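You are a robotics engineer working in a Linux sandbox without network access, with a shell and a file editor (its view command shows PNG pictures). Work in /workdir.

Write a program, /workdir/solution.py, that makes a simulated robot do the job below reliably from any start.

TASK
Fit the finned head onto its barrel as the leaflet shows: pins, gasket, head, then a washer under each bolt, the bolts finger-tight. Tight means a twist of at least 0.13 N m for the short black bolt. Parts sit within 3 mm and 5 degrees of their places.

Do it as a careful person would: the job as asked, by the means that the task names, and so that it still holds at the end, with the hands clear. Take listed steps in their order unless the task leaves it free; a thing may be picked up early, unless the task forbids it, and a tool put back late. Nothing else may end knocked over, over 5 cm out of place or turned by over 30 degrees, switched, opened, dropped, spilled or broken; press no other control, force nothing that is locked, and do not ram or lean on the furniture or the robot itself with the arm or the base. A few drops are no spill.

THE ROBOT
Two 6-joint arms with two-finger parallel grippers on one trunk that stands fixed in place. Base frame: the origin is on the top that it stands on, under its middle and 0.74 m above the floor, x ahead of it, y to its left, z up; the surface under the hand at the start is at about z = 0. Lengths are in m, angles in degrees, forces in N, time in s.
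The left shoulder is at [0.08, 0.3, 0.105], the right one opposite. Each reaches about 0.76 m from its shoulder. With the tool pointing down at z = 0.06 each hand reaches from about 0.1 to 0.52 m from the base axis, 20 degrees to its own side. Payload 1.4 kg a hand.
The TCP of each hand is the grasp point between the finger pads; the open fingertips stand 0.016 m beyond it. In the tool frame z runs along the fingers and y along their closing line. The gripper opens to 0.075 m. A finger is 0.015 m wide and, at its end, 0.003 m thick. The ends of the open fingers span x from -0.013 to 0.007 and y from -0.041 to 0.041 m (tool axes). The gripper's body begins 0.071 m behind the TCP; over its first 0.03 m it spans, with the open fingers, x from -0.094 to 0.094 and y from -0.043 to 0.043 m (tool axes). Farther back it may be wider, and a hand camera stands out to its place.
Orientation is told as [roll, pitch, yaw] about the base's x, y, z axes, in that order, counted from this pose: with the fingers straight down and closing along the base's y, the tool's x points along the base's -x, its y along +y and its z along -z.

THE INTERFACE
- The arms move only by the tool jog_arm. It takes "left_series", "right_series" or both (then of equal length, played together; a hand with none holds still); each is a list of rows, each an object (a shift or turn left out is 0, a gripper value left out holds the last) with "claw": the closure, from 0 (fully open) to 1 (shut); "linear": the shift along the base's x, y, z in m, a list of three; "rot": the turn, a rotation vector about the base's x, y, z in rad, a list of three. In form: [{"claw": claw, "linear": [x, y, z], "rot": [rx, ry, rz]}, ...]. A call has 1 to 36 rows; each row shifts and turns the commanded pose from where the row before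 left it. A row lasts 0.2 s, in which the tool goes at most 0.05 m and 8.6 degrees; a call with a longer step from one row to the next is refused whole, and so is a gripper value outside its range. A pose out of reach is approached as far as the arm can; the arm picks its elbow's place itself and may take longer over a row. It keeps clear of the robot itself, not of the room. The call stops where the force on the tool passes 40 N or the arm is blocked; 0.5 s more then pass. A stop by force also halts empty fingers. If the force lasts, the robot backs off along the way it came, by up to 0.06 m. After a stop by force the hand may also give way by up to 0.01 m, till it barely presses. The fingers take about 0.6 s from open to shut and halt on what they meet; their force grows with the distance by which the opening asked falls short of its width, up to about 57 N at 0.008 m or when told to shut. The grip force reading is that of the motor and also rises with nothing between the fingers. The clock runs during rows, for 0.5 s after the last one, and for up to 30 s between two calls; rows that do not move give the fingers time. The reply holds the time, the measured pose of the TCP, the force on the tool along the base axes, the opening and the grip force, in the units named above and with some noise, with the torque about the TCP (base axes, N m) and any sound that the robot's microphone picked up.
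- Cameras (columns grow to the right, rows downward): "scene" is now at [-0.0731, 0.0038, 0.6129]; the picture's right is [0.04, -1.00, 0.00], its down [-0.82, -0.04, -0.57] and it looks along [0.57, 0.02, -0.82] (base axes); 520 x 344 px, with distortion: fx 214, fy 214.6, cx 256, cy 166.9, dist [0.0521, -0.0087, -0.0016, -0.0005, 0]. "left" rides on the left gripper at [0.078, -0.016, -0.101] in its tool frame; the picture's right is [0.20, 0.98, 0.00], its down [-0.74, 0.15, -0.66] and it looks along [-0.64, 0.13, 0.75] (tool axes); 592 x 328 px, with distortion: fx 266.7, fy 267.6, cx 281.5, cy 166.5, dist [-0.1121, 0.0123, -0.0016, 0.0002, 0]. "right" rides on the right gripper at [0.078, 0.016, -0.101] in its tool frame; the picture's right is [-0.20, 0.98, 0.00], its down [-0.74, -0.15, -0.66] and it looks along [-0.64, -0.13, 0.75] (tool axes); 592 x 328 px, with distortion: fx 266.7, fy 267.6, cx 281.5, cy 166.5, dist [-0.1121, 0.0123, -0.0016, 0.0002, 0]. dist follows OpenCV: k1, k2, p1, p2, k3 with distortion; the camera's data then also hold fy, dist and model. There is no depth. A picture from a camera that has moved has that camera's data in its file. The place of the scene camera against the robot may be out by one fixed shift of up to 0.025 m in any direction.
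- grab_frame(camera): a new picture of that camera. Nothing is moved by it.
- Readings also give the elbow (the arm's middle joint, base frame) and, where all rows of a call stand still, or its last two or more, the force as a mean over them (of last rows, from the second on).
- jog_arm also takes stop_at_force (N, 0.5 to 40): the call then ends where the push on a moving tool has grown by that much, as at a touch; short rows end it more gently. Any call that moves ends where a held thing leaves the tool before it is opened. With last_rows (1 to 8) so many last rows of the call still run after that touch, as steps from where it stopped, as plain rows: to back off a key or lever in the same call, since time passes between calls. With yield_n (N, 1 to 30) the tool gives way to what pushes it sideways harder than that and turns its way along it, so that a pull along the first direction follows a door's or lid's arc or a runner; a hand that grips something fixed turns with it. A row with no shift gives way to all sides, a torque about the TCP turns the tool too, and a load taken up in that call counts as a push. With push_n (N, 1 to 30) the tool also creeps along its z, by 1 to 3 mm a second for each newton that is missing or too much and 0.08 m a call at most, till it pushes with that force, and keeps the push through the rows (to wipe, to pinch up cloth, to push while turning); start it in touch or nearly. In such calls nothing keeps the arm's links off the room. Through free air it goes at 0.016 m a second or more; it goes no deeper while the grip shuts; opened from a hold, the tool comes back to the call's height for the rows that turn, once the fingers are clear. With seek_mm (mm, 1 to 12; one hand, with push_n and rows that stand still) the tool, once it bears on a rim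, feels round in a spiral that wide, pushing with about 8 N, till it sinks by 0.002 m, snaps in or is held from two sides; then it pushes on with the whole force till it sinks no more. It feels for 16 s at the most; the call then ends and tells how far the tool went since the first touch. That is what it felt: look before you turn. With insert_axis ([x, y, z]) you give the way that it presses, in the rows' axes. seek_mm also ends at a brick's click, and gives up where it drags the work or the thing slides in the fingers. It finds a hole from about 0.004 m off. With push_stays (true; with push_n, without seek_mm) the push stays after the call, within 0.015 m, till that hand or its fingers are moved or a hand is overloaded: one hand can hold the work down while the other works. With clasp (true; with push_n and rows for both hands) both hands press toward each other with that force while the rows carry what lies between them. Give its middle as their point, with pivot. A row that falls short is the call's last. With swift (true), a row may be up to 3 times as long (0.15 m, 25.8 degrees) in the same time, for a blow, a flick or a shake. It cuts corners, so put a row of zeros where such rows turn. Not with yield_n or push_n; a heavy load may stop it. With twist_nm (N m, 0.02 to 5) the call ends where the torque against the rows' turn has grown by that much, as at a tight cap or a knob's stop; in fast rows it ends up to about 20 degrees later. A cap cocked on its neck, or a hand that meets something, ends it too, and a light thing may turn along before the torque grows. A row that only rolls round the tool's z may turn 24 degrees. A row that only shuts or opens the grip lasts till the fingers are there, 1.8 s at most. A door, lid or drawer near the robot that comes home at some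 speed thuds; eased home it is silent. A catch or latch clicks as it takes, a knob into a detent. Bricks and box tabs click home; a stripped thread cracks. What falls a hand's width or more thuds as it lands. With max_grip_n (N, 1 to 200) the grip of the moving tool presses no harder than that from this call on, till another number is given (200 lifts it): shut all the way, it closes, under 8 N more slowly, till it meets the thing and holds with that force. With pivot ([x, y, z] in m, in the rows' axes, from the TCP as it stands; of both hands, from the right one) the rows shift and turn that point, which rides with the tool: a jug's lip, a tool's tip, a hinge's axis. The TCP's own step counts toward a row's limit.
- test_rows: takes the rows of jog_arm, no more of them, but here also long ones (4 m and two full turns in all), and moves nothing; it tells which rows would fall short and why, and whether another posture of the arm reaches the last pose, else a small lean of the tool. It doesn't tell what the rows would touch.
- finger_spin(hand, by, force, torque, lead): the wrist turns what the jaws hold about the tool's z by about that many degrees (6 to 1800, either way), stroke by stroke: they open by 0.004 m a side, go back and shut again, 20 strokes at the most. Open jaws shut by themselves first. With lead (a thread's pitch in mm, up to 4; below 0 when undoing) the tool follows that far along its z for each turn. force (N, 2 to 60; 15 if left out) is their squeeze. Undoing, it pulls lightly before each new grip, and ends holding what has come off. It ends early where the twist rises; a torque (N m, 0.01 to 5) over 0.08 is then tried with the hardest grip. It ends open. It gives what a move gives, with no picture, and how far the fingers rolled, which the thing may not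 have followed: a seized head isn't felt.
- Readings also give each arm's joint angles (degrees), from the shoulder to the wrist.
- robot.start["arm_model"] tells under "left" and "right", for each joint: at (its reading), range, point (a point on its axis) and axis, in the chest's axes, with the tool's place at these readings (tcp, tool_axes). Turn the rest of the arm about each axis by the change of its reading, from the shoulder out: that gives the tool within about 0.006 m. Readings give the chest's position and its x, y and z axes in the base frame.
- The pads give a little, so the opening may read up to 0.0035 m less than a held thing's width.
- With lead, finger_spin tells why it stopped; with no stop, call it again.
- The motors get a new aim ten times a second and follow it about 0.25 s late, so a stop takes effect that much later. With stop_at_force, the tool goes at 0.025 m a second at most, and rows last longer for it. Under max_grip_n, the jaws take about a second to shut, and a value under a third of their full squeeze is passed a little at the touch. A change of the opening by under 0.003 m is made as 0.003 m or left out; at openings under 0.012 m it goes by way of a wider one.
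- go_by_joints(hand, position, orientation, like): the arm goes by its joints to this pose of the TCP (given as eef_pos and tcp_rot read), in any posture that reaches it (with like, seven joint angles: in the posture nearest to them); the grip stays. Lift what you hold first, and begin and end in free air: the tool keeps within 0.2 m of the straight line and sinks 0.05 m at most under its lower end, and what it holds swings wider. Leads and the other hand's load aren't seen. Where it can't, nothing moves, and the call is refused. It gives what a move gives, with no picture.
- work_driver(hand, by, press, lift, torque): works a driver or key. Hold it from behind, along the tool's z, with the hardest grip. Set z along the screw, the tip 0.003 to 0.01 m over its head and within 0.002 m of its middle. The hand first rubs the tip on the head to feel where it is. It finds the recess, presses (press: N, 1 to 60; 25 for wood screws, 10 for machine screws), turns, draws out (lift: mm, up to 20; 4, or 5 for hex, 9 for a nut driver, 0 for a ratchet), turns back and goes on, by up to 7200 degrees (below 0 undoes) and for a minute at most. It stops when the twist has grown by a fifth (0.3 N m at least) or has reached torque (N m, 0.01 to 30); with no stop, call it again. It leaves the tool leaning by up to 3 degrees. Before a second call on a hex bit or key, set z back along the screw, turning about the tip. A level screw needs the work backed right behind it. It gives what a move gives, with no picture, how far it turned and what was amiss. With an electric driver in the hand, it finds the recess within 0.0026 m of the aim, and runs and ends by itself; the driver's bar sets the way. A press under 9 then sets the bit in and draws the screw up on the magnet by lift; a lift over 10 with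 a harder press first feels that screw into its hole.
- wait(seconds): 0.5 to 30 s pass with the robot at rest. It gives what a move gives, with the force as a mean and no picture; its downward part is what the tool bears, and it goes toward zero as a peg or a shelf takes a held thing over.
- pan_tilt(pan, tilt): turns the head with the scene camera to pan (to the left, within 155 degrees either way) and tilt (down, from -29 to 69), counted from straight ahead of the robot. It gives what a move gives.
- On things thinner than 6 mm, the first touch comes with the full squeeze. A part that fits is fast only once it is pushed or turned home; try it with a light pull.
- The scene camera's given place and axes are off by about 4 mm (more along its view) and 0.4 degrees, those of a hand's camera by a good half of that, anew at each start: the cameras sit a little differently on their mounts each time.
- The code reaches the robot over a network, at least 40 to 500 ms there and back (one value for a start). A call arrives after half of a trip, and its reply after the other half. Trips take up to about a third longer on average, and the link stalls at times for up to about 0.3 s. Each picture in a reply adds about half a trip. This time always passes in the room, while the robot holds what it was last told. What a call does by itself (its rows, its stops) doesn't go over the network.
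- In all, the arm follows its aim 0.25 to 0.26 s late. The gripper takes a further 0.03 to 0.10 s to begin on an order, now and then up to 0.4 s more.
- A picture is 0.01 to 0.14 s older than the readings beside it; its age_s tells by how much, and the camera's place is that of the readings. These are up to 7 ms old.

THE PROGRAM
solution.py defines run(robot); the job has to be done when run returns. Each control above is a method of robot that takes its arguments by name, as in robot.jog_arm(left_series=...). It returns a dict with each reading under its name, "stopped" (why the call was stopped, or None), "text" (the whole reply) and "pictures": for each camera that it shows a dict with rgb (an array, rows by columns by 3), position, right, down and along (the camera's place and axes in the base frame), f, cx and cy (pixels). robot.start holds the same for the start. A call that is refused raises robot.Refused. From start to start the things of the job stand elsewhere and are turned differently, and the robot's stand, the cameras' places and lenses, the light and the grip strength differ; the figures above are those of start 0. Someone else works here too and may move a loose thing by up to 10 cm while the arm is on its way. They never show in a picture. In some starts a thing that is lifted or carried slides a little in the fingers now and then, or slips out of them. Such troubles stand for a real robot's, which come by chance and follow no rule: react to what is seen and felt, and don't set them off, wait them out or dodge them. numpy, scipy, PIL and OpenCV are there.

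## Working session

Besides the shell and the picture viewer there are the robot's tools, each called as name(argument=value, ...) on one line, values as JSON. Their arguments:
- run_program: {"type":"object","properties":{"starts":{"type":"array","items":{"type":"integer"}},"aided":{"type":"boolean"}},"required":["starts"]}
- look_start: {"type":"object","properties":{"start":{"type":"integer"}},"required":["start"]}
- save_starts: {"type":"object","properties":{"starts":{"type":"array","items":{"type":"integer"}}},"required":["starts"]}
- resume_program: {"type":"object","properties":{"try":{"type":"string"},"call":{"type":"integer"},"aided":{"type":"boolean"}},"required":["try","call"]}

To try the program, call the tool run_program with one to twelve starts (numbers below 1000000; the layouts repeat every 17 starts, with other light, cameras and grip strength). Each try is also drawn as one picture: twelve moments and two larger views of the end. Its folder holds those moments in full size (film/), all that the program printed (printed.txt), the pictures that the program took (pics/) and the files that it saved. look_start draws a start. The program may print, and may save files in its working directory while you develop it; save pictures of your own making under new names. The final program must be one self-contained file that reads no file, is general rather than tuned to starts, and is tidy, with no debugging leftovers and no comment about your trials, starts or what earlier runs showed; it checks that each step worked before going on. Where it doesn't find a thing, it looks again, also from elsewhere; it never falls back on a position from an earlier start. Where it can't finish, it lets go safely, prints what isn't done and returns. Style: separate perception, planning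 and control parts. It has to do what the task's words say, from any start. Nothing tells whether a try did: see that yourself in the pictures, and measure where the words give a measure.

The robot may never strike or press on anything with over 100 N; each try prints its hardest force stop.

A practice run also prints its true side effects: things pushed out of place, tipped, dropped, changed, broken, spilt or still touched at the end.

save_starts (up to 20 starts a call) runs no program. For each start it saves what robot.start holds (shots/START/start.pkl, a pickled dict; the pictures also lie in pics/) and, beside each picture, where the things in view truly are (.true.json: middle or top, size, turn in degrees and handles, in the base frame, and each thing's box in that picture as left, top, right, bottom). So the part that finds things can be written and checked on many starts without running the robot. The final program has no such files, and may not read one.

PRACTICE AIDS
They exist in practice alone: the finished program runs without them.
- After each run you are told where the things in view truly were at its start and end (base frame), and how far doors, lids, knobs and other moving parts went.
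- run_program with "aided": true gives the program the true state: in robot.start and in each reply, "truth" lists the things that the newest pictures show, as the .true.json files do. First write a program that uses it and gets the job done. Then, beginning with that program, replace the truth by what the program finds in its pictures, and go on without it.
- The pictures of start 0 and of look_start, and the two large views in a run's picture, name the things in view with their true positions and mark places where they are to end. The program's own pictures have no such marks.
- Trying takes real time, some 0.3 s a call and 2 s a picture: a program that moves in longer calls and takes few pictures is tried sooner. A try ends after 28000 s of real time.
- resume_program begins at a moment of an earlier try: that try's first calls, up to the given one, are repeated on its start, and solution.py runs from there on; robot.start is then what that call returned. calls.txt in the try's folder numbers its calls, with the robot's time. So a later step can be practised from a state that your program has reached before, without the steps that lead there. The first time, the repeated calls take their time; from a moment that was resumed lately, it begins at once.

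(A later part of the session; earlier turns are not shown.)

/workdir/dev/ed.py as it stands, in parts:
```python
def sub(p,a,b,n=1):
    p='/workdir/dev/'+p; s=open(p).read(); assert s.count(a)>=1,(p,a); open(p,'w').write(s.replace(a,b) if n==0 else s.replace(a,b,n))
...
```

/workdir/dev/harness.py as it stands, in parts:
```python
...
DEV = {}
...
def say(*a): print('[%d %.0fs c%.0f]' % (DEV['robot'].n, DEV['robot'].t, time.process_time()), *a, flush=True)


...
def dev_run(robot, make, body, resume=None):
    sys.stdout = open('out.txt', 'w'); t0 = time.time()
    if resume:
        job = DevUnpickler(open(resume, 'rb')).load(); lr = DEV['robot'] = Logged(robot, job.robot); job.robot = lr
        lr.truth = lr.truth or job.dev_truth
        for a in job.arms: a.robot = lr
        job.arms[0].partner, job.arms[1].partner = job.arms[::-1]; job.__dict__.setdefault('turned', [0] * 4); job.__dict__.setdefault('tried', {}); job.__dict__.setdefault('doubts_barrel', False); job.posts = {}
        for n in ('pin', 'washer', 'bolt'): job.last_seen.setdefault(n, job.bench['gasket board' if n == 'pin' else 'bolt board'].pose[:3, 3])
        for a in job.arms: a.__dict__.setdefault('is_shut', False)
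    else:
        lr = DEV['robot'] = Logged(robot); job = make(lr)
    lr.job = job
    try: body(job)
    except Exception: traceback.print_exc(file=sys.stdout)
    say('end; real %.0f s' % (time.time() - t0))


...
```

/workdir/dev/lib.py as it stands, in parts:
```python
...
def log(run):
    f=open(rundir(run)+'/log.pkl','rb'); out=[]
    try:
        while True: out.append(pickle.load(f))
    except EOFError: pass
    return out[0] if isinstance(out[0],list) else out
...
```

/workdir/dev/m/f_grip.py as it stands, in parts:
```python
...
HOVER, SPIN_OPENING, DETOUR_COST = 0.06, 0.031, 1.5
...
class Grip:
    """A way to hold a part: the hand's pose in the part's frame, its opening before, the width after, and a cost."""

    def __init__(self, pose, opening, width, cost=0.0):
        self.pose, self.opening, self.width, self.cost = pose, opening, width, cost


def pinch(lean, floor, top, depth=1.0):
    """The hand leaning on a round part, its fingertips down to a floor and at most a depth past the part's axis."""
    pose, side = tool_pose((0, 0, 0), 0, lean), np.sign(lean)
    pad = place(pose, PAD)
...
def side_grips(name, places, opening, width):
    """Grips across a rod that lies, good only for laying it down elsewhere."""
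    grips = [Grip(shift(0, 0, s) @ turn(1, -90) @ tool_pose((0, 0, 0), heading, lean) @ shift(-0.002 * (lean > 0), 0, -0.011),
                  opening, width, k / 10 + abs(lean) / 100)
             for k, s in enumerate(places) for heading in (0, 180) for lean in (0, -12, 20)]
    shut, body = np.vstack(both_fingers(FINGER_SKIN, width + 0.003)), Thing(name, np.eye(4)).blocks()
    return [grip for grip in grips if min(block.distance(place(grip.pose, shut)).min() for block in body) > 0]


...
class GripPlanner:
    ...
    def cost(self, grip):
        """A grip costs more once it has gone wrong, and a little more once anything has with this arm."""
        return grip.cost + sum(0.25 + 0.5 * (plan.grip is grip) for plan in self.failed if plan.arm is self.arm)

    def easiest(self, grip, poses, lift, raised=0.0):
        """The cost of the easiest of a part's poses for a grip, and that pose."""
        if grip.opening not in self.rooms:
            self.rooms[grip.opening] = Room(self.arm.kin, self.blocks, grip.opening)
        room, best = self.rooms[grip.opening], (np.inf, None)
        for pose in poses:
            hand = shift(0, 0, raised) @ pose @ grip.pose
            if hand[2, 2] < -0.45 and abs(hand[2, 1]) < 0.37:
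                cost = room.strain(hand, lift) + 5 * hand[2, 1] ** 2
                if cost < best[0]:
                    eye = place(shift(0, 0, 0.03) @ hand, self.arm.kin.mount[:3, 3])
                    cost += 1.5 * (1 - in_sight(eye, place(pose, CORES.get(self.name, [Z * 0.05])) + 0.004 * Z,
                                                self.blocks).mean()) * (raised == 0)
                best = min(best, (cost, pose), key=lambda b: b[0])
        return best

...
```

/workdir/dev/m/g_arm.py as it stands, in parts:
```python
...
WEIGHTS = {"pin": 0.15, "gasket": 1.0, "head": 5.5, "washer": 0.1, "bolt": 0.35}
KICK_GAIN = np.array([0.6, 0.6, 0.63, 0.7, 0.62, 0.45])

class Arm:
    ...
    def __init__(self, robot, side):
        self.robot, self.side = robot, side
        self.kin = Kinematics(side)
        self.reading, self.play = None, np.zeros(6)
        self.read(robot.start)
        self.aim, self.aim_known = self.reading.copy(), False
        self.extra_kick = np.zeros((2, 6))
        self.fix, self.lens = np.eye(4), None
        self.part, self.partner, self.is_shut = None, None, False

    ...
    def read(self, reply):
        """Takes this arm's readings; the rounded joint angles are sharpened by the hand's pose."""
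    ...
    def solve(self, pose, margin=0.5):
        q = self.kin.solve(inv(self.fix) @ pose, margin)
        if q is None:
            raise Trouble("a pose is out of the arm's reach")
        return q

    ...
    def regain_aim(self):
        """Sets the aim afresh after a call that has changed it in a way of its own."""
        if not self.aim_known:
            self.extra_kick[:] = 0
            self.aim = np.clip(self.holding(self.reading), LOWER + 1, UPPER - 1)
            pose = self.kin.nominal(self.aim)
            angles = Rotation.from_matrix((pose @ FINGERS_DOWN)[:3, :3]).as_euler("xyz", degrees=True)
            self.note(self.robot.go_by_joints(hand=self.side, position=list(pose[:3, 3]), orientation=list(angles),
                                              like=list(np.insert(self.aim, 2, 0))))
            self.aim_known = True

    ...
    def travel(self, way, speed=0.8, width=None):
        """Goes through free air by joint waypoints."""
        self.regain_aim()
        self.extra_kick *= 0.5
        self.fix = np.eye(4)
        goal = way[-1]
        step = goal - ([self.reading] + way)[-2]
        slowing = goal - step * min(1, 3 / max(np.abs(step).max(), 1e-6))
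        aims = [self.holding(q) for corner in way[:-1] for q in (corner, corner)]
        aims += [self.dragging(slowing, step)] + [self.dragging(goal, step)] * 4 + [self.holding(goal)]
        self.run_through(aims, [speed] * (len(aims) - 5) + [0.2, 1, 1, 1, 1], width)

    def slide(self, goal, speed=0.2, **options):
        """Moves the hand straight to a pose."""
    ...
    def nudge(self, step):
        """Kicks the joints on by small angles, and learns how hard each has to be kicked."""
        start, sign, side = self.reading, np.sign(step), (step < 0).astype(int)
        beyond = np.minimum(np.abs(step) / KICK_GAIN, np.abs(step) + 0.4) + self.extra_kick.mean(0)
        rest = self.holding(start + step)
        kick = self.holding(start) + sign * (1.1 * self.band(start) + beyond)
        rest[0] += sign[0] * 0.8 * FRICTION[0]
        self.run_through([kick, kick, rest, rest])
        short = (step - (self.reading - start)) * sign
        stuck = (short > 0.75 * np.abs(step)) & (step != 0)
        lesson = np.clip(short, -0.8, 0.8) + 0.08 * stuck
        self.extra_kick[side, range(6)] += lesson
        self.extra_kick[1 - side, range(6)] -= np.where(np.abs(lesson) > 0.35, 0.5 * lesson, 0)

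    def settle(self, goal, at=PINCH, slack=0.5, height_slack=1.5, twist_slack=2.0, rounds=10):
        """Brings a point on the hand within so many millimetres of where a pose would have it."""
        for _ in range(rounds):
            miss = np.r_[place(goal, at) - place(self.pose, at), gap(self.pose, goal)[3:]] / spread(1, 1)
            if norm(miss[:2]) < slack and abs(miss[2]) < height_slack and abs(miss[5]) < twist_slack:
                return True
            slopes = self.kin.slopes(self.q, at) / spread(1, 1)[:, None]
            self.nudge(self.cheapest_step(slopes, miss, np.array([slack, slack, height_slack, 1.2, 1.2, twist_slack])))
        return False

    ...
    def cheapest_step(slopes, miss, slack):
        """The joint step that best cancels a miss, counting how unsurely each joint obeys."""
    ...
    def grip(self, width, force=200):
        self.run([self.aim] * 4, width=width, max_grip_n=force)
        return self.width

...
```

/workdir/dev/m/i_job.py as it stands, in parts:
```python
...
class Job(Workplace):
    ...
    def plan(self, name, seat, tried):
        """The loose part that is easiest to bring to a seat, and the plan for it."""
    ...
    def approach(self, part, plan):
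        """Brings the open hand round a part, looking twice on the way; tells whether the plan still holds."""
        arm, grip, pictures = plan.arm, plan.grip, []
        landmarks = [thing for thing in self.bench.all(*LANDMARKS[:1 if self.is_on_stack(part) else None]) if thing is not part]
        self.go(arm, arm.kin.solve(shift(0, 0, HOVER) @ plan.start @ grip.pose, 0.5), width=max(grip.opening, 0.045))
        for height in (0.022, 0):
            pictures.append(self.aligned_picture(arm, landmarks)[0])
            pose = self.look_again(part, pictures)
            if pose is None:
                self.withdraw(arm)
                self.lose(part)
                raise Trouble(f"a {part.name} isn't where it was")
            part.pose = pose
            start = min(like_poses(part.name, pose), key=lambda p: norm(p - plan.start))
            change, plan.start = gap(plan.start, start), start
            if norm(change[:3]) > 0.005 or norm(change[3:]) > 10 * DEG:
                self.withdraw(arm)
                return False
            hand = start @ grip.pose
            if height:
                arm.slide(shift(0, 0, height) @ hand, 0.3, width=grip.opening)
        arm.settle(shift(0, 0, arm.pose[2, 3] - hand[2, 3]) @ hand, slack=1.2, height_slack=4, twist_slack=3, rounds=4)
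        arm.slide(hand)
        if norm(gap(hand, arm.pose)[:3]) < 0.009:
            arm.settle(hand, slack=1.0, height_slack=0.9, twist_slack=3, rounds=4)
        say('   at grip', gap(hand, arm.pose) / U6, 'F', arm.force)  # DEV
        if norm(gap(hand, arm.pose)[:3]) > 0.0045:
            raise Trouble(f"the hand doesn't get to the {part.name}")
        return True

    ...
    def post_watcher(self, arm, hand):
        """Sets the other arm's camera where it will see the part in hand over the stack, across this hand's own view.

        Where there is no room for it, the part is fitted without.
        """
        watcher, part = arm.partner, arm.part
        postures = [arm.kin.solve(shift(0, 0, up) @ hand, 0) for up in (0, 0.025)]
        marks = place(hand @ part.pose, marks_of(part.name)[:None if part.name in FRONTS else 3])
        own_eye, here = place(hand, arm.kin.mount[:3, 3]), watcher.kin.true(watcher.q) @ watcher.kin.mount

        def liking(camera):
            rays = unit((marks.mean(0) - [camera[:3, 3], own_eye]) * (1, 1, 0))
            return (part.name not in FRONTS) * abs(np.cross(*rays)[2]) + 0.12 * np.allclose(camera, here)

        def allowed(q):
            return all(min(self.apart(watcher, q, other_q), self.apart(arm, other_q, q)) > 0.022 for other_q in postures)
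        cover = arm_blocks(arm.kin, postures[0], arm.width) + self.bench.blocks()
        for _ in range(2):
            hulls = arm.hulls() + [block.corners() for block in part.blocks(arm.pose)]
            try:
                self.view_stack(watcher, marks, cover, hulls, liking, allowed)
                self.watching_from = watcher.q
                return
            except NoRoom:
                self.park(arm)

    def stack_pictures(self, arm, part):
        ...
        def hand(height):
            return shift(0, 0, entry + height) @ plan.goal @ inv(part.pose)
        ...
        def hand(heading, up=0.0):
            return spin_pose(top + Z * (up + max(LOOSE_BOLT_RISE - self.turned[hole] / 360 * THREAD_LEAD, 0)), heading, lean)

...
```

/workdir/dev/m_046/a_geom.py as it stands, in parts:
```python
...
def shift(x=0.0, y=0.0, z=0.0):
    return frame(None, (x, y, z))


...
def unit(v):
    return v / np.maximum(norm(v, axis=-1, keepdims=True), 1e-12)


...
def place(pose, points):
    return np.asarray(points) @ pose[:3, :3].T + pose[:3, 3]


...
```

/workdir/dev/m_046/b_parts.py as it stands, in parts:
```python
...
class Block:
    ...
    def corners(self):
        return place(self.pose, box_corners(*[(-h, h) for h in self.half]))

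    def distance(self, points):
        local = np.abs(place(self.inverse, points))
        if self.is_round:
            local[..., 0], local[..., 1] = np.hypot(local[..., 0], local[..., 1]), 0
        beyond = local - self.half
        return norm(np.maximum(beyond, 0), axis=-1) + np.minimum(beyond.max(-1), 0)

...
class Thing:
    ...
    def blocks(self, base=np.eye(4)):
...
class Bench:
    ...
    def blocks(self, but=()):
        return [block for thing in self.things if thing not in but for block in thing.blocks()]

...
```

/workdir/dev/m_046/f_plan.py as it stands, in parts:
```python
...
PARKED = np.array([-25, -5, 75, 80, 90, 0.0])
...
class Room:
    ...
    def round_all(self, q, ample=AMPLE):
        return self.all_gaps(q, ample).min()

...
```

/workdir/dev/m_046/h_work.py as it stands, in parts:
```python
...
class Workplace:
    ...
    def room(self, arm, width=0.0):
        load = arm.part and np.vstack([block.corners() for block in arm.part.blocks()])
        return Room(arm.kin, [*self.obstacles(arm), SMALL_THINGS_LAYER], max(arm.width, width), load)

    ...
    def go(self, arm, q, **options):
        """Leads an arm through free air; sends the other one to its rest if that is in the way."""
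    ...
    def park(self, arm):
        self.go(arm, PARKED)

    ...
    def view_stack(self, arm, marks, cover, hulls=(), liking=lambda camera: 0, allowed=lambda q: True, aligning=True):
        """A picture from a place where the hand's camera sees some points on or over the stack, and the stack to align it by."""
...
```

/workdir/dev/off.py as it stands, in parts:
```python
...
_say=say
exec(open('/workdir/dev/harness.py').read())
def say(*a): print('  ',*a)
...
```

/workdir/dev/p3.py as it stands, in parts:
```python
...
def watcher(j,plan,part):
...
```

```bash
cd /workdir/dev; cp -r m m_047; cat ed.py; head -40 m/a_geom.py; cat > t1.py <<'E'
from ed import *
g='m/g_arm.py'
sub(g,"KICK_GAIN = np.array([0.6, 0.6, 0.63, 0.7, 0.62, 0.45])","KICK_GAIN, LARGEST_NUDGE = np.array([0.6, 0.6, 0.63, 0.7, 0.62, 0.45]), 3.5",1)
sub(g,"        self.extra_kick = np.zeros((2, 6))\n","        self.extra_kick, self.kicked = np.zeros((2, 6)), np.zeros((2, 6), bool)\n",1)
sub(g,"            self.extra_kick[:] = 0\n","            self.extra_kick[:], self.kicked[:] = 0, False\n",1)
sub(g,"        self.extra_kick *= 0.5\n        self.fix = np.eye(4)\n","        self.extra_kick *= 0.5\n        self.fix, self.kicked[:] = np.eye(4), False\n",1)
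sub(g,"""        self.extra_kick[1 - side, range(6)] -= np.where(np.abs(lesson) > 0.35, 0.5 * lesson, 0)
""","""        self.extra_kick[1 - side, range(6)] -= 0.5 * lesson * (np.abs(lesson) > 0.35) * ~self.kicked[1 - side, range(6)]
        self.kicked[side, range(6)] |= step != 0
""",1)
sub(g,"""            self.nudge(self.cheapest_step(slopes, miss, np.array([slack, slack, height_slack, 1.2, 1.2, twist_slack])))
""","""            step = self.cheapest_step(slopes, miss, np.array([slack, slack, height_slack, 1.2, 1.2, twist_slack]))
            if np.abs(step).max() > LARGEST_NUDGE:
                say('   big step', step, miss)  # DEV
                self.slide(goal)
            else:
                self.nudge(step)
""",1)
f='m/f_grip.py'
sub(f,'''    """A way to hold a part: the hand's pose in the part's frame, its opening before, the width after, and a cost."""

    def __init__(self, pose, opening, width, cost=0.0):
        self.pose, self.opening, self.width, self.cost = pose, opening, width, cost
''','''    """A way to hold a part: the hand's pose in the part's frame, its opening before, the width after, and a cost.

    The open hand may come down a little aside, so that one finger fits between the part and a wall.
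    """

    def __init__(self, pose, opening, width, cost=0.0, aside=0.0):
        self.pose, self.opening, self.width, self.cost = pose, opening, width, cost
        self.open_pose = pose @ shift(0, aside, 0)
''',1)
sub(f,'''    return [grip for grip in grips if min(block.distance(place(grip.pose, shut)).min() for block in body) > 0]
''','''    grips = [grip for grip in grips if min(block.distance(place(grip.pose, shut)).min() for block in body) > 0]
    return grips + [Grip(grip.pose, opening, width, grip.cost + 1.2, aside) for grip in grips for aside in (-0.0035, 0.0035)]
''',1)
sub(f,"            hand = shift(0, 0, raised) @ pose @ grip.pose\n","            hand = shift(0, 0, raised) @ pose @ (grip.pose if raised else grip.open_pose)\n",1)
j='m/i_job.py'
sub(j,"shift(0, 0, HOVER) @ plan.start @ grip.pose, 0.5)","shift(0, 0, HOVER) @ plan.start @ grip.open_pose, 0.5)",1)
sub(j,"            hand = start @ grip.pose\n","            hand = start @ grip.open_pose\n",1)
sub(j,'''        for _ in range(2):
            hulls = arm.hulls() + [block.corners() for block in part.blocks(arm.pose)]
            try:
                self.view_stack(watcher, marks, cover, hulls, liking, allowed)
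                self.watching_from = watcher.q
                return
            except NoRoom:
                self.park(arm)
''','''        drawn_back = arm.kin.solve(shift(*0.08 * unit((arm.kin.base - hand[:3, 3])[:2]), 0.03) @ hand)
        for waiting in (arm.q, drawn_back, PARKED):
            if waiting is drawn_back and (waiting is None or self.room(arm).round_all(waiting) < 0.02):
                continue
            say('   waiting', waiting) if waiting is drawn_back or waiting is PARKED else 0  # DEV
            with contextlib.suppress(NoRoom):
                self.go(arm, waiting)
                hulls = arm.hulls() + [block.corners() for block in part.blocks(arm.pose)]
                self.view_stack(watcher, marks, cover, hulls, liking, allowed)
                self.watching_from = watcher.q
                return
''',1)
sub('harness.py',"a.__dict__.setdefault('is_shut', False)","a.__dict__.setdefault('is_shut', False); a.__dict__.setdefault('kicked', np.zeros((2, 6), bool))",1)
E
python3 t1.py; OMP_NUM_THREADS=1 timeout 500 python3 p5.py
```

```text
def sub(p,a,b,n=1):
    p='/workdir/dev/'+p; s=open(p).read(); assert s.count(a)>=1,(p,a); open(p,'w').write(s.replace(a,b) if n==0 else s.replace(a,b,n))
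def between(p,a,b,new):
    p='/workdir/dev/'+p; s=open(p).read(); i=s.index(a); k=s.index(b,i) if b else len(s); open(p,'w').write(s[:i]+new+s[k:])
"""Fits the finned head onto its barrel: pins, gasket, head, washers, bolts.

Lengths are in metres and angles in degrees. Poses are 4 x 4 matrices.
"""
import contextlib
import copy
import functools
import itertools

import cv2
import numpy as np
from numpy.linalg import inv, norm
from scipy.spatial import ConvexHull
from scipy.spatial.transform import Rotation

MM = 0.001
DEG = np.pi / 180
X, Y, Z = np.eye(3)


class Trouble(Exception):
    """A step did not work out, but may at another try."""


class NoRoom(Trouble):
    """An arm can't get where it is wanted."""


class Failure(Exception):
    """The job can't be finished."""


# ---------------------------------------------------------------- geometry

def frame(rot=None, pos=(0, 0, 0)):
    pose = np.eye(4)
    if rot is not None:
        pose[:3, :3] = rot
    pose[:3, 3] = pos
    return pose
6 bolt 1 / 40 (394,148 r367) gasket board1 2
6 washer 2 / 40 (404,-316 r345) bolt2 0 | (435,-15 r471) barrel1 5
6 pin 1 / 40 (341,119 r335) barrel1 0
3 bolt 3 / 40 (125,238 r90) barrel1 21 | (130,333 r78) gasket board2 47 | (334,111 r333) barrel1 0
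3 washer 3 / 40 (318,-57 r354) bolt board1 0 | (312,-65 r344) bolt0 0 | (92,231 r76) barrel1 57
3 pin 3 / 40 (377,-37 r412) bolt0 0 | (314,95 r326) barrel1 2 | (314,-117 r313) bolt board1 3
14 bolt 0 / 40 
14 washer 2 / 40 (322,77 r344) barrel1 4 | (491,87 r481) barrel1 2
14 pin 3 / 40 (511,95 r496) leaflet0 4 | (510,24 r528) leaflet0 2 | (507,19 r528) leaflet0 5
```

```bash
cd /workdir/runs; ls -d 04* | wc -l; for d in 03[5-9]* 04*; do [ -f $d/out.txt ] && awk -v d=$d '/PLAN/{p=$0; sub(/.*PLAN /,"",p); split(p,a," "); name=a[1]} /gripped/{n[name]++} /left the tool|slipped out/{print d, name, $0}' $d/out.txt; done | cut -c1-170; echo; for n in pin gasket head washer bolt; do echo $n $(cat 03[5-9]*/out.txt 04*/out.txt | awk -v w=$n '/PLAN/{p=$0; sub(/.*PLAN /,"",p); split(p,a," "); name=a[1]} /gripped/{if(name==w)c++} END{print c}'); done
```

```text
52
037_start0 bolt    [stop] 1096 jog_arm stopped in row 5 (left hand): the held thing left the tool; the commanded pose is now the measured one
041_start35 washer    [stop] 267 jog_arm stopped in row 7 (left hand): the held thing left the tool; the commanded pose is now the measured one
041_start35 washer trying again, because the washer has slipped out of the fingers
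041_start37 gasket    [stop] 119 jog_arm stopped in row 10 (left hand): the held thing left the tool; the commanded pose is now the measured one
041_start37 head    [stop] 207 jog_arm stopped in row 9 (right hand): the held thing left the tool; the commanded pose is now the measured one
041_start38 washer    [stop] 218 jog_arm stopped in row 5 (left hand): the held thing left the tool; the commanded pose is now the measured one
041_start38 washer trying again, because the washer has slipped out of the fingers
041_start39 bolt    [stop] 491 jog_arm stopped in row 12 (left hand): the held thing left the tool; the commanded pose is now the measured one
041_start40 washer    [stop] 211 jog_arm stopped in row 5 (right hand): the held thing left the tool; the commanded pose is now the measured one
041_start42 bolt    [stop] 413 jog_arm stopped in row 7 (right hand): the held thing left the tool; the commanded pose is now the measured one
041_start42 bolt    [stop] 677 jog_arm stopped in row 12 (left hand): the held thing left the tool; the commanded pose is now the measured one
041_start47 bolt    [stop] 485 jog_arm stopped in row 12 (left hand): the held thing left the tool; the commanded pose is now the measured one
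045_start37 bolt    [stop] 327 jog_arm stopped in row 5 (right hand): the held thing left the tool; the commanded pose is now the measured one
045_start37 bolt    [stop] 468 jog_arm stopped in row 8 (right hand): the held thing left the tool; the commanded pose is now the measured one
045_start37 bolt    [stop] 579 jog_arm stopped in row 13 (left hand): the held thing left the tool; the commanded pose is now the measured one
045_start45 gasket    [stop] 122 jog_arm stopped in row 10 (left hand): the held thing left the tool; the commanded pose is now the measured one
045_start45 gasket    [stop] 145 jog_arm stopped in row 6 (left hand): the held thing left the tool; the commanded pose is now the measured one
045_start51 bolt    [stop] 574 jog_arm stopped in row 12 (left hand): the held thing left the tool; the commanded pose is now the measured one
045_start52 gasket    [stop] 116 jog_arm stopped in row 10 (left hand): the held thing left the tool; the commanded pose is now the measured one
045_start57 bolt    [stop] 431 jog_arm stopped in row 7 (right hand): the held thing left the tool; the commanded pose is now the measured one
045_start57 bolt    [stop] 489 jog_arm stopped in row 6 (right hand): the held thing left the tool; the commanded pose is now the measured one
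046_start56 bolt    [stop] 401 jog_arm stopped in row 14 (right hand): the held thing left the tool; the commanded pose is now the measured one
046_start56 bolt    [stop] 434 jog_arm stopped in row 4 (right hand): the held thing left the tool; the commanded pose is now the measured one
046_start59 bolt    [stop] 406 jog_arm stopped in row 30 (right hand): the held thing left the tool; the commanded pose is now the measured one
046_start64 bolt    [stop] 283 jog_arm stopped in row 9 (right hand): the held thing left the tool; the commanded pose is now the measured one
046_start64 bolt    [stop] 466 jog_arm stopped in row 6 (right hand): the held thing left the tool; the commanded pose is now the measured one
046_start64 bolt    [stop] 492 jog_arm stopped in row 8 (right hand): the held thing left the tool; the commanded pose is now the measured one
046_start65 bolt    [stop] 722 jog_arm stopped in row 2 (left hand): the held thing left the tool; the commanded pose is now the measured one
046_start74 gasket    [stop] 116 jog_arm stopped in row 10 (left hand): the held thing left the tool; the commanded pose is now the measured one
047_start86 bolt    [stop] 523 jog_arm stopped in row 7 (right hand): the held thing left the tool; the commanded pose is now the measured one
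047_start86 bolt trying again, because the arm stopped in row 7 (right hand): the held thing left the tool
047_start88 pin    [stop] 95 jog_arm stopped in row 7 (left hand): the held thing left the tool; the commanded pose is now the measured one
047_start88 pin trying again, because the arm stopped in row 7 (left hand): the held thing left the tool
047_start88 bolt    [stop] 404 jog_arm stopped in row 6 (right hand): the held thing left the tool; the commanded pose is now the measured one
047_start88 bolt trying again, because the arm stopped in row 6 (right hand): the held thing left the tool
047_start88 bolt    [stop] 485 jog_arm stopped in row 7 (right hand): the held thing left the tool; the commanded pose is now the measured one
047_start88 bolt trying again, because the arm stopped in row 7 (right hand): the held thing left the tool
047_start92 bolt    [stop] 533 jog_arm stopped in row 9 (left hand): the held thing left the tool; the commanded pose is now the measured one
047_start92 bolt trying again, because the arm stopped in row 9 (left hand): the held thing left the tool
047_start99 washer    [stop] 228 jog_arm stopped in row 7 (right hand): the held thing left the tool; the commanded pose is now the measured one
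047_start99 washer trying again, because the arm stopped in row 7 (right hand): the held thing left the tool
047_start99 bolt    [stop] 343 jog_arm stopped in row 12 (right hand): the held thing left the tool; the commanded pose is now the measured one
047_start99 bolt trying again, because the arm stopped in row 12 (right hand): the held thing left the tool

pin 106
gasket 56
head 57
washer 194
bolt 264
```

```bash
cd /workdir/dev; cat m/b_parts.py
```

```text
# ---------------------------------------------------------------- perception: the parts

# The barrel's and the gasket's frames lie in their top faces, all others at the thing's bottom
# (a bolt's at its tip). The fronts point along -y.
BOARD_Z, DECK_Z, GASKET_Z = 0.008, 0.090, 0.024
GASKET_THICKNESS, BOSS_HEIGHT, WASHER_THICKNESS = 0.002, 0.032, 0.004
PIN_LENGTH, PIN_DEPTH, SHANK_LENGTH, FLANGE_TOP, BOLT_LENGTH = 0.024, 0.012, 0.045, 0.0463, 0.058
BOLT_HOLES = np.array([(0.038, 0.034), (-0.038, 0.034), (-0.038, -0.034), (0.038, -0.034)])
PIN_HOLES = np.array([(0.043, -0.008), (-0.043, -0.008)])
LEAFLET_FOOT, LEAFLET_TOP = np.array([0.2105, -0.0925, 0.013]), np.array([0.2105, 0.054, 0.265])

# Boxes are (x, y, low, high, half x, half y), cylinders (x, y, low, high, radius).
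BODIES = {
    "barrel": [(0, 0, -0.09, 0, 0.058, 0.054), (0, 0, -0.09, -0.076, 0.085, 0.072)],
    "gasket": [(0, 0, -0.002, 0, 0.056, 0.052), (0, -0.063, -0.002, 0, 0.014, 0.011)],
    "head": [(0, 0, 0, BOSS_HEIGHT, 0.056, 0.052), (0, 0, 0, 0.0522, 0.014), (0, 0, 0, 0.0555, 0.0093)],
    "gasket board": [(0, 0, 0, 0.008, 0.105, 0.105), (0.07, -0.0025, 0.008, 0.0182, 0.014, 0.045),
                     (-0.0045, 0.01, 0.008, 0.022, 0.005, 0.06), (-0.0665, 0.01, 0.008, 0.022, 0.005, 0.06)],
    "bolt board": [(0, 0, 0, 0.008, 0.135, 0.105), (0, 0.075, 0.008, 0.038, 0.1, 0.014),
                   (0.0555, -0.021, 0.008, 0.016, 0.004, 0.06), (0.1055, -0.021, 0.008, 0.016, 0.004, 0.06)],
    "pin": [(0, 0, 0, PIN_LENGTH, 0.005)],
    "washer": [(0, 0, 0, WASHER_THICKNESS, 0.0115)],
    "bolt": [(0, 0, 0.0012, SHANK_LENGTH, 0.00473), (0, 0, SHANK_LENGTH, FLANGE_TOP, 0.01035),
             (0, 0, FLANGE_TOP, BOLT_LENGTH, 0.0088)]}


def plate_outline(bolt_hole, pin_hole, bore, shade):
    return np.vstack([arc(x, y, 0, bolt_hole, 16, shade) for x, y in BOLT_HOLES]
                     + [arc(x, y, 0, pin_hole, 16, shade) for x, y in PIN_HOLES]
                     + [arc(0, 0, 0, bore, 40), rounded_box(0.056, 0.052, 0.012, 0)])


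def head_top():
    fins = [segment((k * 0.0102 + s * 0.0015, -s * half, 0.03), (k * 0.0102 + s * 0.0015, s * half, 0.03), count, 1)
            for k in range(-5, 6) for s in (1, -1) for half, count in [(0.05, 10) if abs(k) < 3 else (0.018, 4)]]
    bosses = [arc(x, y, BOSS_HEIGHT, radius, count, shade) for x, y in BOLT_HOLES
              for radius, count, shade in ((0.0135, 26, 0), (0.0056, 16, -1))]
    return np.vstack(fins + bosses + [arc(0, 0, 0.0522, 0.014, 24), arc(0, 0, 0.0555, 0.0093, 20)])


DECK_OUTLINE = plate_outline(0.0052, 0.00506, 0.026, -1)
GASKET_OUTLINE = plate_outline(0.0056, 0.00525, 0.02675, 0)
HEAD_OUTLINE = head_top()


def head_outline(eye):
    return unhidden(HEAD_OUTLINE, eye, BODIES["head"][1:] + [(x, y, 0, BOSS_HEIGHT, 0.0135) for x, y in BOLT_HOLES])


def board_outline(name, eye):
    board, rack = BODIES[name][:2]
    return np.vstack([box_edges(*board, eye, 120), box_edges(*rack, eye, 70, -1)])


def leaflet_outline(eye):
    corners = np.array([LEAFLET_FOOT, LEAFLET_TOP, LEAFLET_TOP * (-1, 1, 1), LEAFLET_FOOT * (-1, 1, 1)])
    return np.vstack([segment(a, b, 30, 1) for a, b in zip(corners, np.roll(corners, -1, 0))])


def pin_outline(eye):
    rings = [arc(0, 0, z, radius, 14) for z, radius in ((0, 0.0038), (0.0011, 0.005), (0.0229, 0.005), (0.024, 0.0038))]
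    outline = unhidden(np.vstack(rings + [flanks(0, 0, 0.0011, 0.0229, 0.005, eye, 12)]), eye, [(0, 0, 0.0011, 0.0229, 0.005)])
    streak = flanks(*unit(eye[:2]) * 0.0048, 0.0011, 0.0229, 0.0014, eye, 12, 1)
    return np.vstack([outline, streak]) if abs(unit(eye)[2]) < 0.45 else outline


def washer_outline(eye):
    top, bottom = (WASHER_THICKNESS, 0.0005) if eye[2] > 0 else (0, WASHER_THICKNESS - 0.0005)
    rings = [arc(0, 0, top, 0.0115, 30), arc(0, 0, top, 0.0052, 20), arc(0, 0, bottom, 0.0114, 30)]
    return unhidden(np.vstack(rings), eye, [(0, 0, *sorted((top, bottom)), 0.0114)])


def bolt_outline(eye):
    shank, flange, hexagon = BODIES["bolt"]
    edges = [flanks(*shank, eye, 20, -1), flanks(*flange, eye, 1, -1), arc(0, 0, shank[2], shank[4], 14),
             arc(0, 0, flange[2], flange[4], 24), arc(0, 0, flange[3], flange[4], 24), arc(0, 0, BOLT_LENGTH, hexagon[4], 14)]
    return unhidden(np.vstack(edges), eye, BODIES["bolt"])


SHAPES = {"barrel": lambda eye: DECK_OUTLINE, "gasket": lambda eye: GASKET_OUTLINE, "head": head_outline,
          "gasket board": lambda eye: board_outline("gasket board", eye),
          "bolt board": lambda eye: board_outline("bolt board", eye), "leaflet": leaflet_outline,
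          "pin": pin_outline, "washer": washer_outline, "bolt": bolt_outline}

# One finger, in the tool's frame with its pad at y = 0: its outline and its two convex pieces.
FINGER_EDGE = np.array([(-50.5, 2.16, -36.0), (-6.29, -0.46, 13.13), (5.32, 0.14, 15.27), (6.22, 2.62, 15.24),
                        (6.4, 7.43, -12.55), (6.51, 22.36, -48.46), (3.28, 26.32, -52.48)]) * MM
FINGER_HULLS = [np.array([(6.5, 0, 15.5), (6.5, 2.7, 15.5), (-6.5, 0, 13.5), (-6.5, 2.7, 13.5), (7, 7.5, -12),
                          (7, 0, -12), (-29, 0, -12), (-25, 7, -12)]) * MM,
                np.array([(7, 7.5, -12), (7, 0, -12), (-29, 0, -12), (-25, 7, -12), (7, 25, -54), (7, 26, -66),
                          (7, 0, -71), (-64, 0, -52), (-55, 24, -52), (-64, 0, -71), (-55, 24, -71)]) * MM]


def both_fingers(points, width):
    return [(points + Y * width / 2) * (1, side, 1) for side in (1, -1)]


def finger_outline(width):
    return np.vstack([segment(a, b, count, shade) for corners, shade in zip(both_fingers(FINGER_EDGE, width), (1, -1))
                      for a, b, count in zip(corners, corners[1:], (16, 4, 2, 10, 16, 3))])


def hand_hulls(width):
    """The convex pieces of a hand that its own camera sees, in the tool's frame."""
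    rail = np.array(list(itertools.product((-0.05, 0.008), np.linspace(-0.055, 0.055, 5), (-0.061, -0.075))))
    return [piece for hull in FINGER_HULLS for piece in both_fingers(hull, width)] + [rail]



class Block:
    """A solid: a box, or a cylinder about its z axis. An arm has to keep a margin from it."""
    margin = 0.0

    def __init__(self, pose, half, is_round=False):
        self.pose, self.inverse, self.half, self.is_round = pose, inv(pose), np.array(half, float), is_round

    @classmethod
    def on(cls, base, x, y, low, high, half_x, half_y=None):
        return cls(base @ shift(x, y, (low + high) / 2), (half_x, half_y or half_x, (high - low) / 2), half_y is None)

    @classmethod
    def rod(cls, a, b, radius):
        pose = twist(np.r_[(a + b) / 2, aligning(Z + 1e-9 * X, b - a)])
        return cls(pose, (radius, radius, norm(b - a) / 2 + 0.8 * radius), True)

    def corners(self):
        return place(self.pose, box_corners(*[(-h, h) for h in self.half]))

    def distance(self, points):
        local = np.abs(place(self.inverse, points))
        if self.is_round:
            local[..., 0], local[..., 1] = np.hypot(local[..., 0], local[..., 1]), 0
        beyond = local - self.half
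        return norm(np.maximum(beyond, 0), axis=-1) + np.minimum(beyond.max(-1), 0)

    def hides(self, eye, points):
        half = np.maximum(self.half - 0.0008, 0.0004)
        start = place(self.inverse, points)
        ray = place(self.inverse, eye) - start + 1e-12
        a, b = (-half - start) / ray, (half - start) / ray
        return np.maximum(np.minimum(a, b).max(-1), 0) < np.minimum(np.maximum(a, b).min(-1), 1)


def in_sight(eye, points, blocks):
    return ~np.any([np.zeros(np.shape(points)[:-1], bool)] + [block.hides(eye, points) for block in blocks], 0)


def view_of(lens, camera, points, blocks):
    """Which points a camera like that of a picture would show from a pose."""
    return lens.shows(lens.project(place(inv(camera), points))) & in_sight(camera[:3, 3], points, blocks)


class Thing:
    """Something on the table, with the parts that are fitted to it, whose poses count from its own."""

    def __init__(self, name, pose):
        self.name, self.pose, self.fitted = name, pose, []
        self.first_pose, self.leeway = pose, np.array([0.03, 0.03, 0.0003, 0.2])
        self.front_evidence = self.trust = 0.0

    @property
    def middle(self):
        return place(self.pose, Z * BODIES[self.name][-1][3] / 2)

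    def blocks(self, base=np.eye(4)):
        pose = base @ self.pose
        if self.name == "leaflet":
            rise = LEAFLET_TOP - LEAFLET_FOOT
            page = shift(0, *(LEAFLET_FOOT + rise / 2)[1:]) @ twist(np.r_[0, 0, 0, aligning(Z, rise)])
            return [Block(pose @ page @ shift(0, 0.04, -0.006), (LEAFLET_TOP[0] + 0.003, 0.043, norm(rise) / 2 + 0.009))]
        return ([Block.on(pose, *body) for body in BODIES[self.name]]
                + [block for part in self.fitted for block in part.blocks(pose)])

    def outline(self, eye):
        """The edges of the thing, or of the uppermost plate on it, that the small parts on it leave to be seen."""
        plates = [Thing(self.name, np.eye(4))] + [part for part in self.fitted if part.name in ("gasket", "head")]
        top = plates[-1]
        outline = carried(top.pose, SHAPES[top.name](place(inv(top.pose), eye)))
        return unhidden(outline, eye, [(*part.pose[:2, 3], low + part.pose[2, 3] - 0.001, high + part.pose[2, 3], radius)
                                       for part in self.fitted if part not in plates
                                       for _, _, low, high, radius in BODIES[part.name]])


class Bench:
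    """All that is known to be on the table."""

    def __init__(self):
        self.things, self.disproved = [], []

    def __getitem__(self, name):
        return self.all(name)[0]

    def all(self, *names):
        return [thing for thing in self.things if thing.name in names]

    def known(self, name):
        """The parts of a kind whose places are known, be they loose or fitted."""
        barrel = self["barrel"]
        return self.all(name) + [Thing(name, barrel.pose @ part.pose) for part in barrel.fitted if part.name == name]

    @contextlib.contextmanager
    def supposing(self, thing):
        """For a while, counts on a thing that may be there."""
        self.things.append(thing)
        try:
            yield
        finally:
            self.things.remove(thing)

    def is_over_stack(self, point):
        return np.all(np.abs(place(inv(self["barrel"].pose), point)[:2]) < (0.065, 0.06))

    def blocks(self, but=()):
        return [block for thing in self.things if thing not in but for block in thing.blocks()]

    def shape(self, thing):
        """A thing's shape without the edges that other things hide."""
        pose, others = thing.pose, self.blocks([thing])
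        others = [block for block in others if block.distance(pose[:3, 3]) < 0.25]

        def outline(eye):
            edges = thing.outline(eye)
            shown = in_sight(place(pose, eye), place(pose, edges[:, :3]), others)
            return edges[shown] if shown.sum() > 8 else edges
        return outline

    def register(self, picture, things, leeway):
        """The correction of a picture's pose by which it shows things where they are known to be, or None."""
        eye = picture.pose[:3, 3]
        edges = np.vstack([carried(t.pose, self.shape(t)(place(inv(t.pose), eye))) for t in things])
        edges = edges[picture.shows(picture.pixels(edges[:, :3])) & (norm(edges[:, :3] - eye, axis=1) < eye[2] + 0.3)]
        if len(edges) < 30:
            return None
        middle = shift(*edges[:, :3].mean(0))
        edges = carried(inv(middle), edges)
        fit = track([picture], middle, lambda eye: edges, leeway, (5, 4, 3, 2, 2))
        if fit.score < 0.75:
            slid = search(picture, [middle], lambda eye: edges, 16)[0]
            slid = middle @ shift(*place(inv(middle), slid[:3, 3]))
            fit = max(fit, track([picture], slid, lambda eye: edges, 2 * leeway, (5, 4, 3, 2, 2), middle),
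                      key=lambda f: f.score)
        (fit.score < 0.66 or norm((middle - fit.pose)[:3, 3]) > 0.003) and say('   register', len(things), len(edges), 'score %.2f' % fit.score, untwist(inv(middle) @ fit.pose) / U6)  # DEV
        return middle @ inv(fit.pose) if fit.score > 0.55 else None
```

```bash
cd /workdir/dev; cat > t1.py <<'E'
from lib import *
import os,re
for d in sorted(glob.glob('/workdir/runs/04*')):
    r=os.path.basename(d)
    if not os.path.exists(d+'/out.txt') or 'left the tool' not in open(d+'/out.txt').read(): continue
    L=log(r); last={}
    for name,k,rep,x in L[1:]:
        if name!='jog_arm': continue
        s='left' if 'left_series' in k else 'right'
        if k[s+'_series'][0].get('claw')==1.0 and 'swift' not in k: last[s]=(x['n'],np.array(rep[s+'_eef_pos']),rep['time_s'],rep[s+'_gripper_width'],k.get('max_grip_n'))
        if rep['stopped'] and 'left the tool' in rep['stopped'] and s in last:
            n,p,t,w,f=last[s]; dd=(np.array(rep[s+'_eef_pos'])-p)*1e3
            print(r,'w %.0f F%s'%(w*1e3,f),'calls',x['n']-n,'dt %.0f'%(rep['time_s']-t),'dxy %.0f dz %.0f'%(norm(dd[:2]),dd[2]),flush=True)
E
timeout 550 python3 t1.py
```

```text
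041_start35 w 26 F22 calls 1 dt 2 dxy 1 dz 40
041_start37 w 29 F35 calls 1 dt 3 dxy 2 dz 61
041_start37 w 27 F200 calls 1 dt 3 dxy 4 dz 68
041_start38 w 26 F22 calls 1 dt 2 dxy 2 dz 23
041_start39 w 29 F35 calls 345 dt 760 dxy 404 dz 122
041_start40 w 26 F22 calls 1 dt 3 dxy 1 dz 23
041_start42 w 18 F45 calls 1 dt 2 dxy 1 dz 39
041_start42 w 18 F45 calls 48 dt 139 dxy 91 dz -2
041_start47 w 16 F45 calls 114 dt 274 dxy 429 dz 146
045_start37 w 18 F45 calls 4 dt 11 dxy 24 dz 89
045_start37 w 8 F45 calls 4 dt 11 dxy 214 dz 26
045_start37 w 16 F45 calls 4 dt 14 dxy 64 dz 174
045_start45 w 29 F35 calls 1 dt 3 dxy 4 dz 63
045_start45 w 29 F35 calls 4 dt 14 dxy 16 dz 125
045_start51 w 16 F45 calls 69 dt 165 dxy 69 dz 9
045_start52 w 29 F35 calls 3 dt 8 dxy 69 dz 98
045_start57 w 19 F45 calls 1 dt 2 dxy 1 dz 39
045_start57 w 20 F45 calls 1 dt 2 dxy 2 dz 36
046_start56 w 20 F45 calls 2 dt 7 dxy 193 dz 94
046_start56 w 16 F45 calls 4 dt 12 dxy 19 dz 76
046_start59 w 18 F45 calls 2 dt 10 dxy 234 dz 64
046_start64 w 18 F45 calls 1 dt 3 dxy 2 dz 60
046_start64 w 18 F45 calls 4 dt 9 dxy 33 dz 79
046_start64 w 18 F45 calls 1 dt 2 dxy 1 dz 51
046_start65 w 18 F45 calls 30 dt 56 dxy 101 dz 17
046_start74 w 29 F35 calls 1 dt 3 dxy 2 dz 63
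047_start86 w 16 F45 calls 4 dt 13 dxy 29 dz 100
047_start88 w 9 F35 calls 4 dt 11 dxy 191 dz 102
047_start88 w 19 F45 calls 1 dt 2 dxy 1 dz 36
047_start88 w 20 F45 calls 1 dt 2 dxy 2 dz 39
047_start92 w 18 F45 calls 6 dt 23 dxy 399 dz 231
047_start99 w 22 F22 calls 1 dt 2 dxy 0 dz 41
047_start99 w 16 F45 calls 8 dt 18 dxy 162 dz 59
```

```bash
cd /workdir/runs; for s in 045_start52 045_start45 046_start74 041_start37; do echo == $s; awk '/===== 2 gasket/{f=1} /===== 3 head/{f=0} f' $s/out.txt | cut -c1-190 | head -32; done
```

```text
== 045_start52
[106 239s c20] ===== 2 gasket 0
[106 239s c20] PLAN gasket left cost 0.8  at [372.61 247.31  24.41] tilt 10 -> 10
[108 243s c20]    look gasket score 0.92 shown 0.97 [-0.25 -0.65  0.88  0.03  0.28 -0.04]
[110 246s c20]    look gasket score 0.88 shown 0.95 [ 0.09  0.18 -0.59  0.25 -0.13 -0.01]
[112 251s c20]    at grip [ 0.75 -0.16  0.27 -0.23 -0.03 -0.13] F [-0.8 -0.2 -1.1]
[113 253s c20]    gripped 0.0291
[115 256s c22]    view merit 1.49 sight [ 0.17  0.25 -0.17]
   [stop] 116 jog_arm stopped in row 10 (left hand): the held thing left the tool; the commanded pose is now the measured one
trying again, because the arm was stopped on its way
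   at [('persist', 2583), ('fit_part', 2503), ('fit_in', 2382), ('go', 1865), ('travel', 1724)]
[125 279s c22]    register 4 1150 score 0.84 [ 2.52 -1.02 -2.86 -0.23  0.16  0.15]
[127 284s c23] PLAN gasket left cost 1.1  at [387.77 190.64  23.86] tilt 10 -> 10
[129 289s c23]    look gasket score 0.91 shown 0.86 [ 0.28  0.14 -0.19 -1.56  2.52  0.36]
[131 292s c23]    look gasket score 0.90 shown 0.86 [-0.04  0.03 -0.23 -0.17  0.02 -0.02]
[135 300s c23]    at grip [ 0.15  0.15 -0.71 -0.41  0.    0.04] F [ 0.7 -0.4  0.1]
[136 302s c23]    gripped 0.0258
[139 311s c25]    view merit 1.14 sight [ 0.25  0.21 -0.17]
[142 318s c25]    own fit 0.67 0.72 [ 1.01  0.45 -0.16  0.06  0.44  0.19]
[142 318s c25]    measure gasket score 0.85 shown 0.62 [-0.52  1.14 -0.63 -0.35 -0.1  -0.03] {vs true [-0.  -0.5  0.1] tilt 0}
[146 324s c25]    own fit 0.74 0.72 [ 0.13  0.1   0.27  0.17 -0.1  -0.12]
[146 324s c25]    measure gasket score 0.77 shown 0.61 [-0.87  0.51 -0.97 -0.08  0.01 -0.01] {vs true [ 0.   0.2 -0.4] tilt 1}
[146 324s c25]    miss [-0.38 -0.46  0.87  0.24 -0.29  0.35] {vs true [ 0.   0.2 -0.4] tilt 1}
[147 327s c25]    lowered to 6.8 F [0.5 1.7 2.9] [0.02 0.57] 0.0258
[152 333s c25]    inspect gasket score 0.81 shown 0.89 [-1.14  0.21  0.36  0.32 -0.3   0.  ] {vs true [-1.5 -0.   0.4] tilt 0}
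[153 336s c25] CHECKPOINT s3 call 153
== 045_start45
[112 241s c20] ===== 2 gasket 0
[112 241s c20] PLAN gasket left cost 0.4  at [316.27 277.54  24.5 ] tilt 0 -> 0
[114 246s c21]    look gasket score 0.95 shown 0.95 [ 0.41 -0.05 -0.22  0.01  0.21 -0.  ]
[116 249s c21]    look gasket score 0.95 shown 0.93 [-0.12  0.11 -0.13  0.07 -0.07 -0.06]
[120 256s c21]    at grip [ 0.31 -0.06  0.24  0.16  0.39 -0.18] F [ 0.1 -0.4 -0.6]
[121 258s c21]    gripped 0.0291
   [stop] 122 jog_arm stopped in row 10 (left hand): the held thing left the tool; the commanded pose is now the measured one
trying again, because the arm was stopped in a straight move
   at [('persist', 2583), ('fit_part', 2502), ('fetch', 2286), ('take', 2245), ('rise', 1745), ('slide', 1737)]
[132 280s c21]    register 4 1103 score 0.88 [ 5.09 -0.89 -4.55 -0.06 -0.42  0.52]
[134 284s c22] PLAN gasket left cost 1.0  at [319.01 277.7   24.25] tilt 10 -> 10
[136 288s c22]    look gasket score 0.93 shown 0.95 [-0.22 -0.17  0.45  0.07  0.3   0.02]
[138 291s c22]    look gasket score 0.92 shown 0.94 [ 0.08  0.21 -0.43  0.14 -0.11 -0.08]
[140 295s c22]    at grip [ 0.38  0.35 -0.31 -0.34  0.47  0.39] F [ 0.5 -0.1  0.9]
[141 297s c22]    gripped 0.0291
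[144 309s c24]    view merit 1.51 sight [-0.04  0.28 -0.1 ]
   [stop] 145 jog_arm stopped in row 6 (left hand): the held thing left the tool; the commanded pose is now the measured one
trying again, because the arm was stopped on its way
   at [('persist', 2583), ('fit_part', 2503), ('fit_in', 2382), ('go', 1865), ('travel', 1724)]
[154 329s c24]    register 4 1103 score 0.85 [ 4.67 -1.   -4.23  0.05 -0.42  0.61]
[156 335s c25] PLAN gasket left cost 1.3  at [330.91 273.06  24.1 ] tilt 10 -> 10
[158 338s c25]    look gasket score 0.97 shown 0.83 [ 0.18 -0.11  0.19  0.13  0.06 -0.07]
[160 341s c26]    look gasket score 0.95 shown 0.87 [ 0.04  0.06 -0.06  0.02  0.06 -0.03]
[162 346s c26]    at grip [-0.14  0.03 -0.01 -0.47  0.15  0.36] F [-0.6  0.   0.2]
[163 348s c26]    gripped 0.0294
[166 358s c27]    view merit 1.69 sight [ 0.25  0.14 -0.19]
[169 365s c28]    own fit 0.80 0.86 [-0.   -1.97 -0.63  0.1   0.53 -2.44]
[169 365s c28]    measure gasket score 0.84 shown 0.75 [ 0.55  0.52 -0.39 -0.28  0.1   0.05] {vs true [-0.7 -0.4  0.1] tilt 1}
[175 373s c28]    own fit 0.81 0.87 [ 0.04 -0.04  0.11  0.01  0.12 -0.22]
[175 373s c28]    measure gasket score 0.85 shown 0.76 [-0.07  0.92 -0.38 -0.38 -0.07 -0.19] {vs true [-0.4 -0.5  0.3] tilt 0}
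[175 373s c28]    miss [-0.37  0.63  0.2  -0.08 -0.39  0.66] {vs true [-0.4 -0.5  0.3] tilt 0}
[179 377s c28]    own fit 0.79 0.87 [-0.01  0.01 -0.02  0.01 -0.01 -0.01]
== 046_start74
[106 232s c28] ===== 2 gasket 0
[106 232s c29] PLAN gasket left cost 0.7  at [374.13 283.99  24.3 ] tilt 10 -> 10
[108 237s c29]    look gasket score 0.98 shown 0.88 [ 0.02  0.08 -0.17  0.13  0.06 -0.06]
[110 240s c29]    look gasket score 0.95 shown 0.91 [-0.07 -0.1   0.05  0.08 -0.03 -0.02]
[114 247s c29]    at grip [-0.28 -0.01 -0.26  0.08  0.63 -0.5 ] F [ 0.1 -0.3  0.8]
[115 249s c29]    gripped 0.0293
   [stop] 116 jog_arm stopped in row 10 (left hand): the held thing left the tool; the commanded pose is now the measured one
trying again, because the arm was stopped in a straight move
   at [('persist', 2642), ('fit_part', 2561), ('fetch', 2316), ('take', 2275), ('rise', 1769), ('slide', 1761)]
[126 269s c29]    register 4 1028 score 0.88 [ 3.53 -0.58 -3.02  0.11 -0.07  0.33]
[128 275s c30] PLAN gasket left cost 2.0  at [375.3  289.94  24.02] tilt 20 -> 20
[130 278s c30]    look gasket score 0.93 shown 0.94 [ 0.83 -0.31  0.3   0.23  0.06 -0.12]
[132 281s c30]    look gasket score 0.93 shown 0.94 [-0.01 -0.07 -0.04  0.03  0.03 -0.01]
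[134 285s c30]    at grip [-0.09  0.13  0.43 -0.26  0.16  0.47] F [-0.1  0.1  0. ]
[135 287s c30]    gripped 0.0293
[138 298s c32]    view merit 0.94 sight [ 0.08  0.33 -0.12]
[141 303s c32]    own fit 0.69 0.80 [ 0.22 -1.53  0.29 -0.01 -0.01  2.27]
[141 303s c32]    measure gasket score 0.63 shown 0.64 [ 0.66  0.15 -0.89 -0.29  0.35 -0.03] {vs true [ 0.8 -0.6 -0.7] tilt 1}
[148 312s c32]    own fit 0.75 0.80 [-0.17  0.16  0.08 -0.2  -0.17  0.55]
[148 312s c32]    measure gasket score 0.66 shown 0.61 [ 0.78  0.32 -0.88 -0.12  0.46 -0.3 ] {vs true [-0.5 -1.1 -0.4] tilt 0}
[148 312s c32]    miss [-0.49  0.03 -0.15 -0.29  0.34 -0.35] {vs true [-0.5 -1.1 -0.4] tilt 0}
[149 315s c32]    lowered to 6.8 F [-1.2  1.8  1.2] [ 0.28 -0.08] 0.0293
[154 321s c32]    inspect gasket score 0.79 shown 0.97 [ 0.49 -0.14  0.12  0.86  0.34 -0.01] {vs true [ 0.5 -0.1  0.2] tilt 0}
[155 323s c32] CHECKPOINT s3 call 155
== 041_start37
[112 266s c31] ===== 2 gasket 0
[112 266s c31] PLAN gasket left cost 0.4  at [265.46 376.23  24.23] tilt 0 -> 0
[114 270s c31]    look gasket score 0.93 shown 0.94 [ 0.07 -0.68  0.32  0.07  0.03  0.12]
[116 273s c31]    look gasket score 0.93 shown 0.92 [-0.    0.1  -0.25  0.05 -0.09 -0.02]
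[117 276s c31]    at grip [ 0.54 -0.83  0.28  0.06 -0.01 -0.2 ] F [0.6 0.1 0.7]
[118 278s c31]    gripped 0.0291
   [stop] 119 jog_arm stopped in row 10 (left hand): the held thing left the tool; the commanded pose is now the measured one
trying again, because the arm was stopped in a straight move
   at [('persist', 2494), ('fit_part', 2413), ('fetch', 2212), ('take', 2173), ('rise', 1689), ('slide', 1681)]
[128 298s c32]    register 4 1086 score 0.86 [ 2.79 -0.54 -1.62 -0.65 -0.18  0.1 ]
[130 302s c33] PLAN gasket left cost 0.4  at [268.59 373.28  23.97] tilt 0 -> 0
[132 305s c33]    look gasket score 0.92 shown 0.92 [ 0.03 -0.13  0.16 -0.08 -0.07  0.07]
[134 308s c33]    look gasket score 0.92 shown 0.93 [-0.05 -0.15  0.11  0.18  0.11  0.04]
[137 314s c33]    at grip [ 0.73  0.4   0.48  0.2   0.01 -0.5 ] F [-0.5  0.6 -1.3]
[138 316s c33]    gripped 0.0289
[141 325s c35]    view merit 1.48 sight [ 0.2   0.24 -0.16]
[144 332s c35]    own fit 0.77 0.85 [ 0.04 -1.6  -2.22  2.89  1.94 -0.34]
[144 332s c35]    measure gasket score 0.79 shown 0.74 [ 0.87  0.46  0.44 -0.24  0.32  0.03] {vs true [-0.4 -0.1  0.5] tilt 4}
[150 340s c35]    own fit 0.78 0.85 [ 0.02 -0.15  0.18  0.02  0.23 -0.05]
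[150 340s c35]    measure gasket score 0.79 shown 0.74 [ 0.73 -0.32  0.57 -0.06 -0.01 -0.11] {vs true [-0.4  0.3  1.3] tilt 1}
[150 340s c35]    miss [-0.52 -0.75 -0.92  0.57 -0.72  0.12] {vs true [-0.4  0.3  1.3] tilt 1}
[155 345s c35]    own fit 0.78 0.85 [-0.01  0.04  0.03 -0.07  0.01  0.01]
[155 345s c35]    measure gasket score 0.78 shown 0.73 [ 1.01 -0.13  0.84 -0.06  0.05 -0.09] {vs true [-0.2  0.5  0.9] tilt 1}
[155 345s c35]    miss [ 0.16  0.03 -0.5   0.52 -0.78 -0.21] {vs true [-0.2  0.5  0.9] tilt 1}
[156 349s c35]    lowered to 7.9 F [-1.7  2.3  3. ] [0.05 0.01] 0.0286
[161 354s c35]    inspect gasket score 0.85 shown 1.00 [-0.47  0.21  1.2   0.5  -0.4   0.06] {vs true [-0.4  0.8  1.3] tilt 0}
[162 356s c35] CHECKPOINT s3 call 162
```

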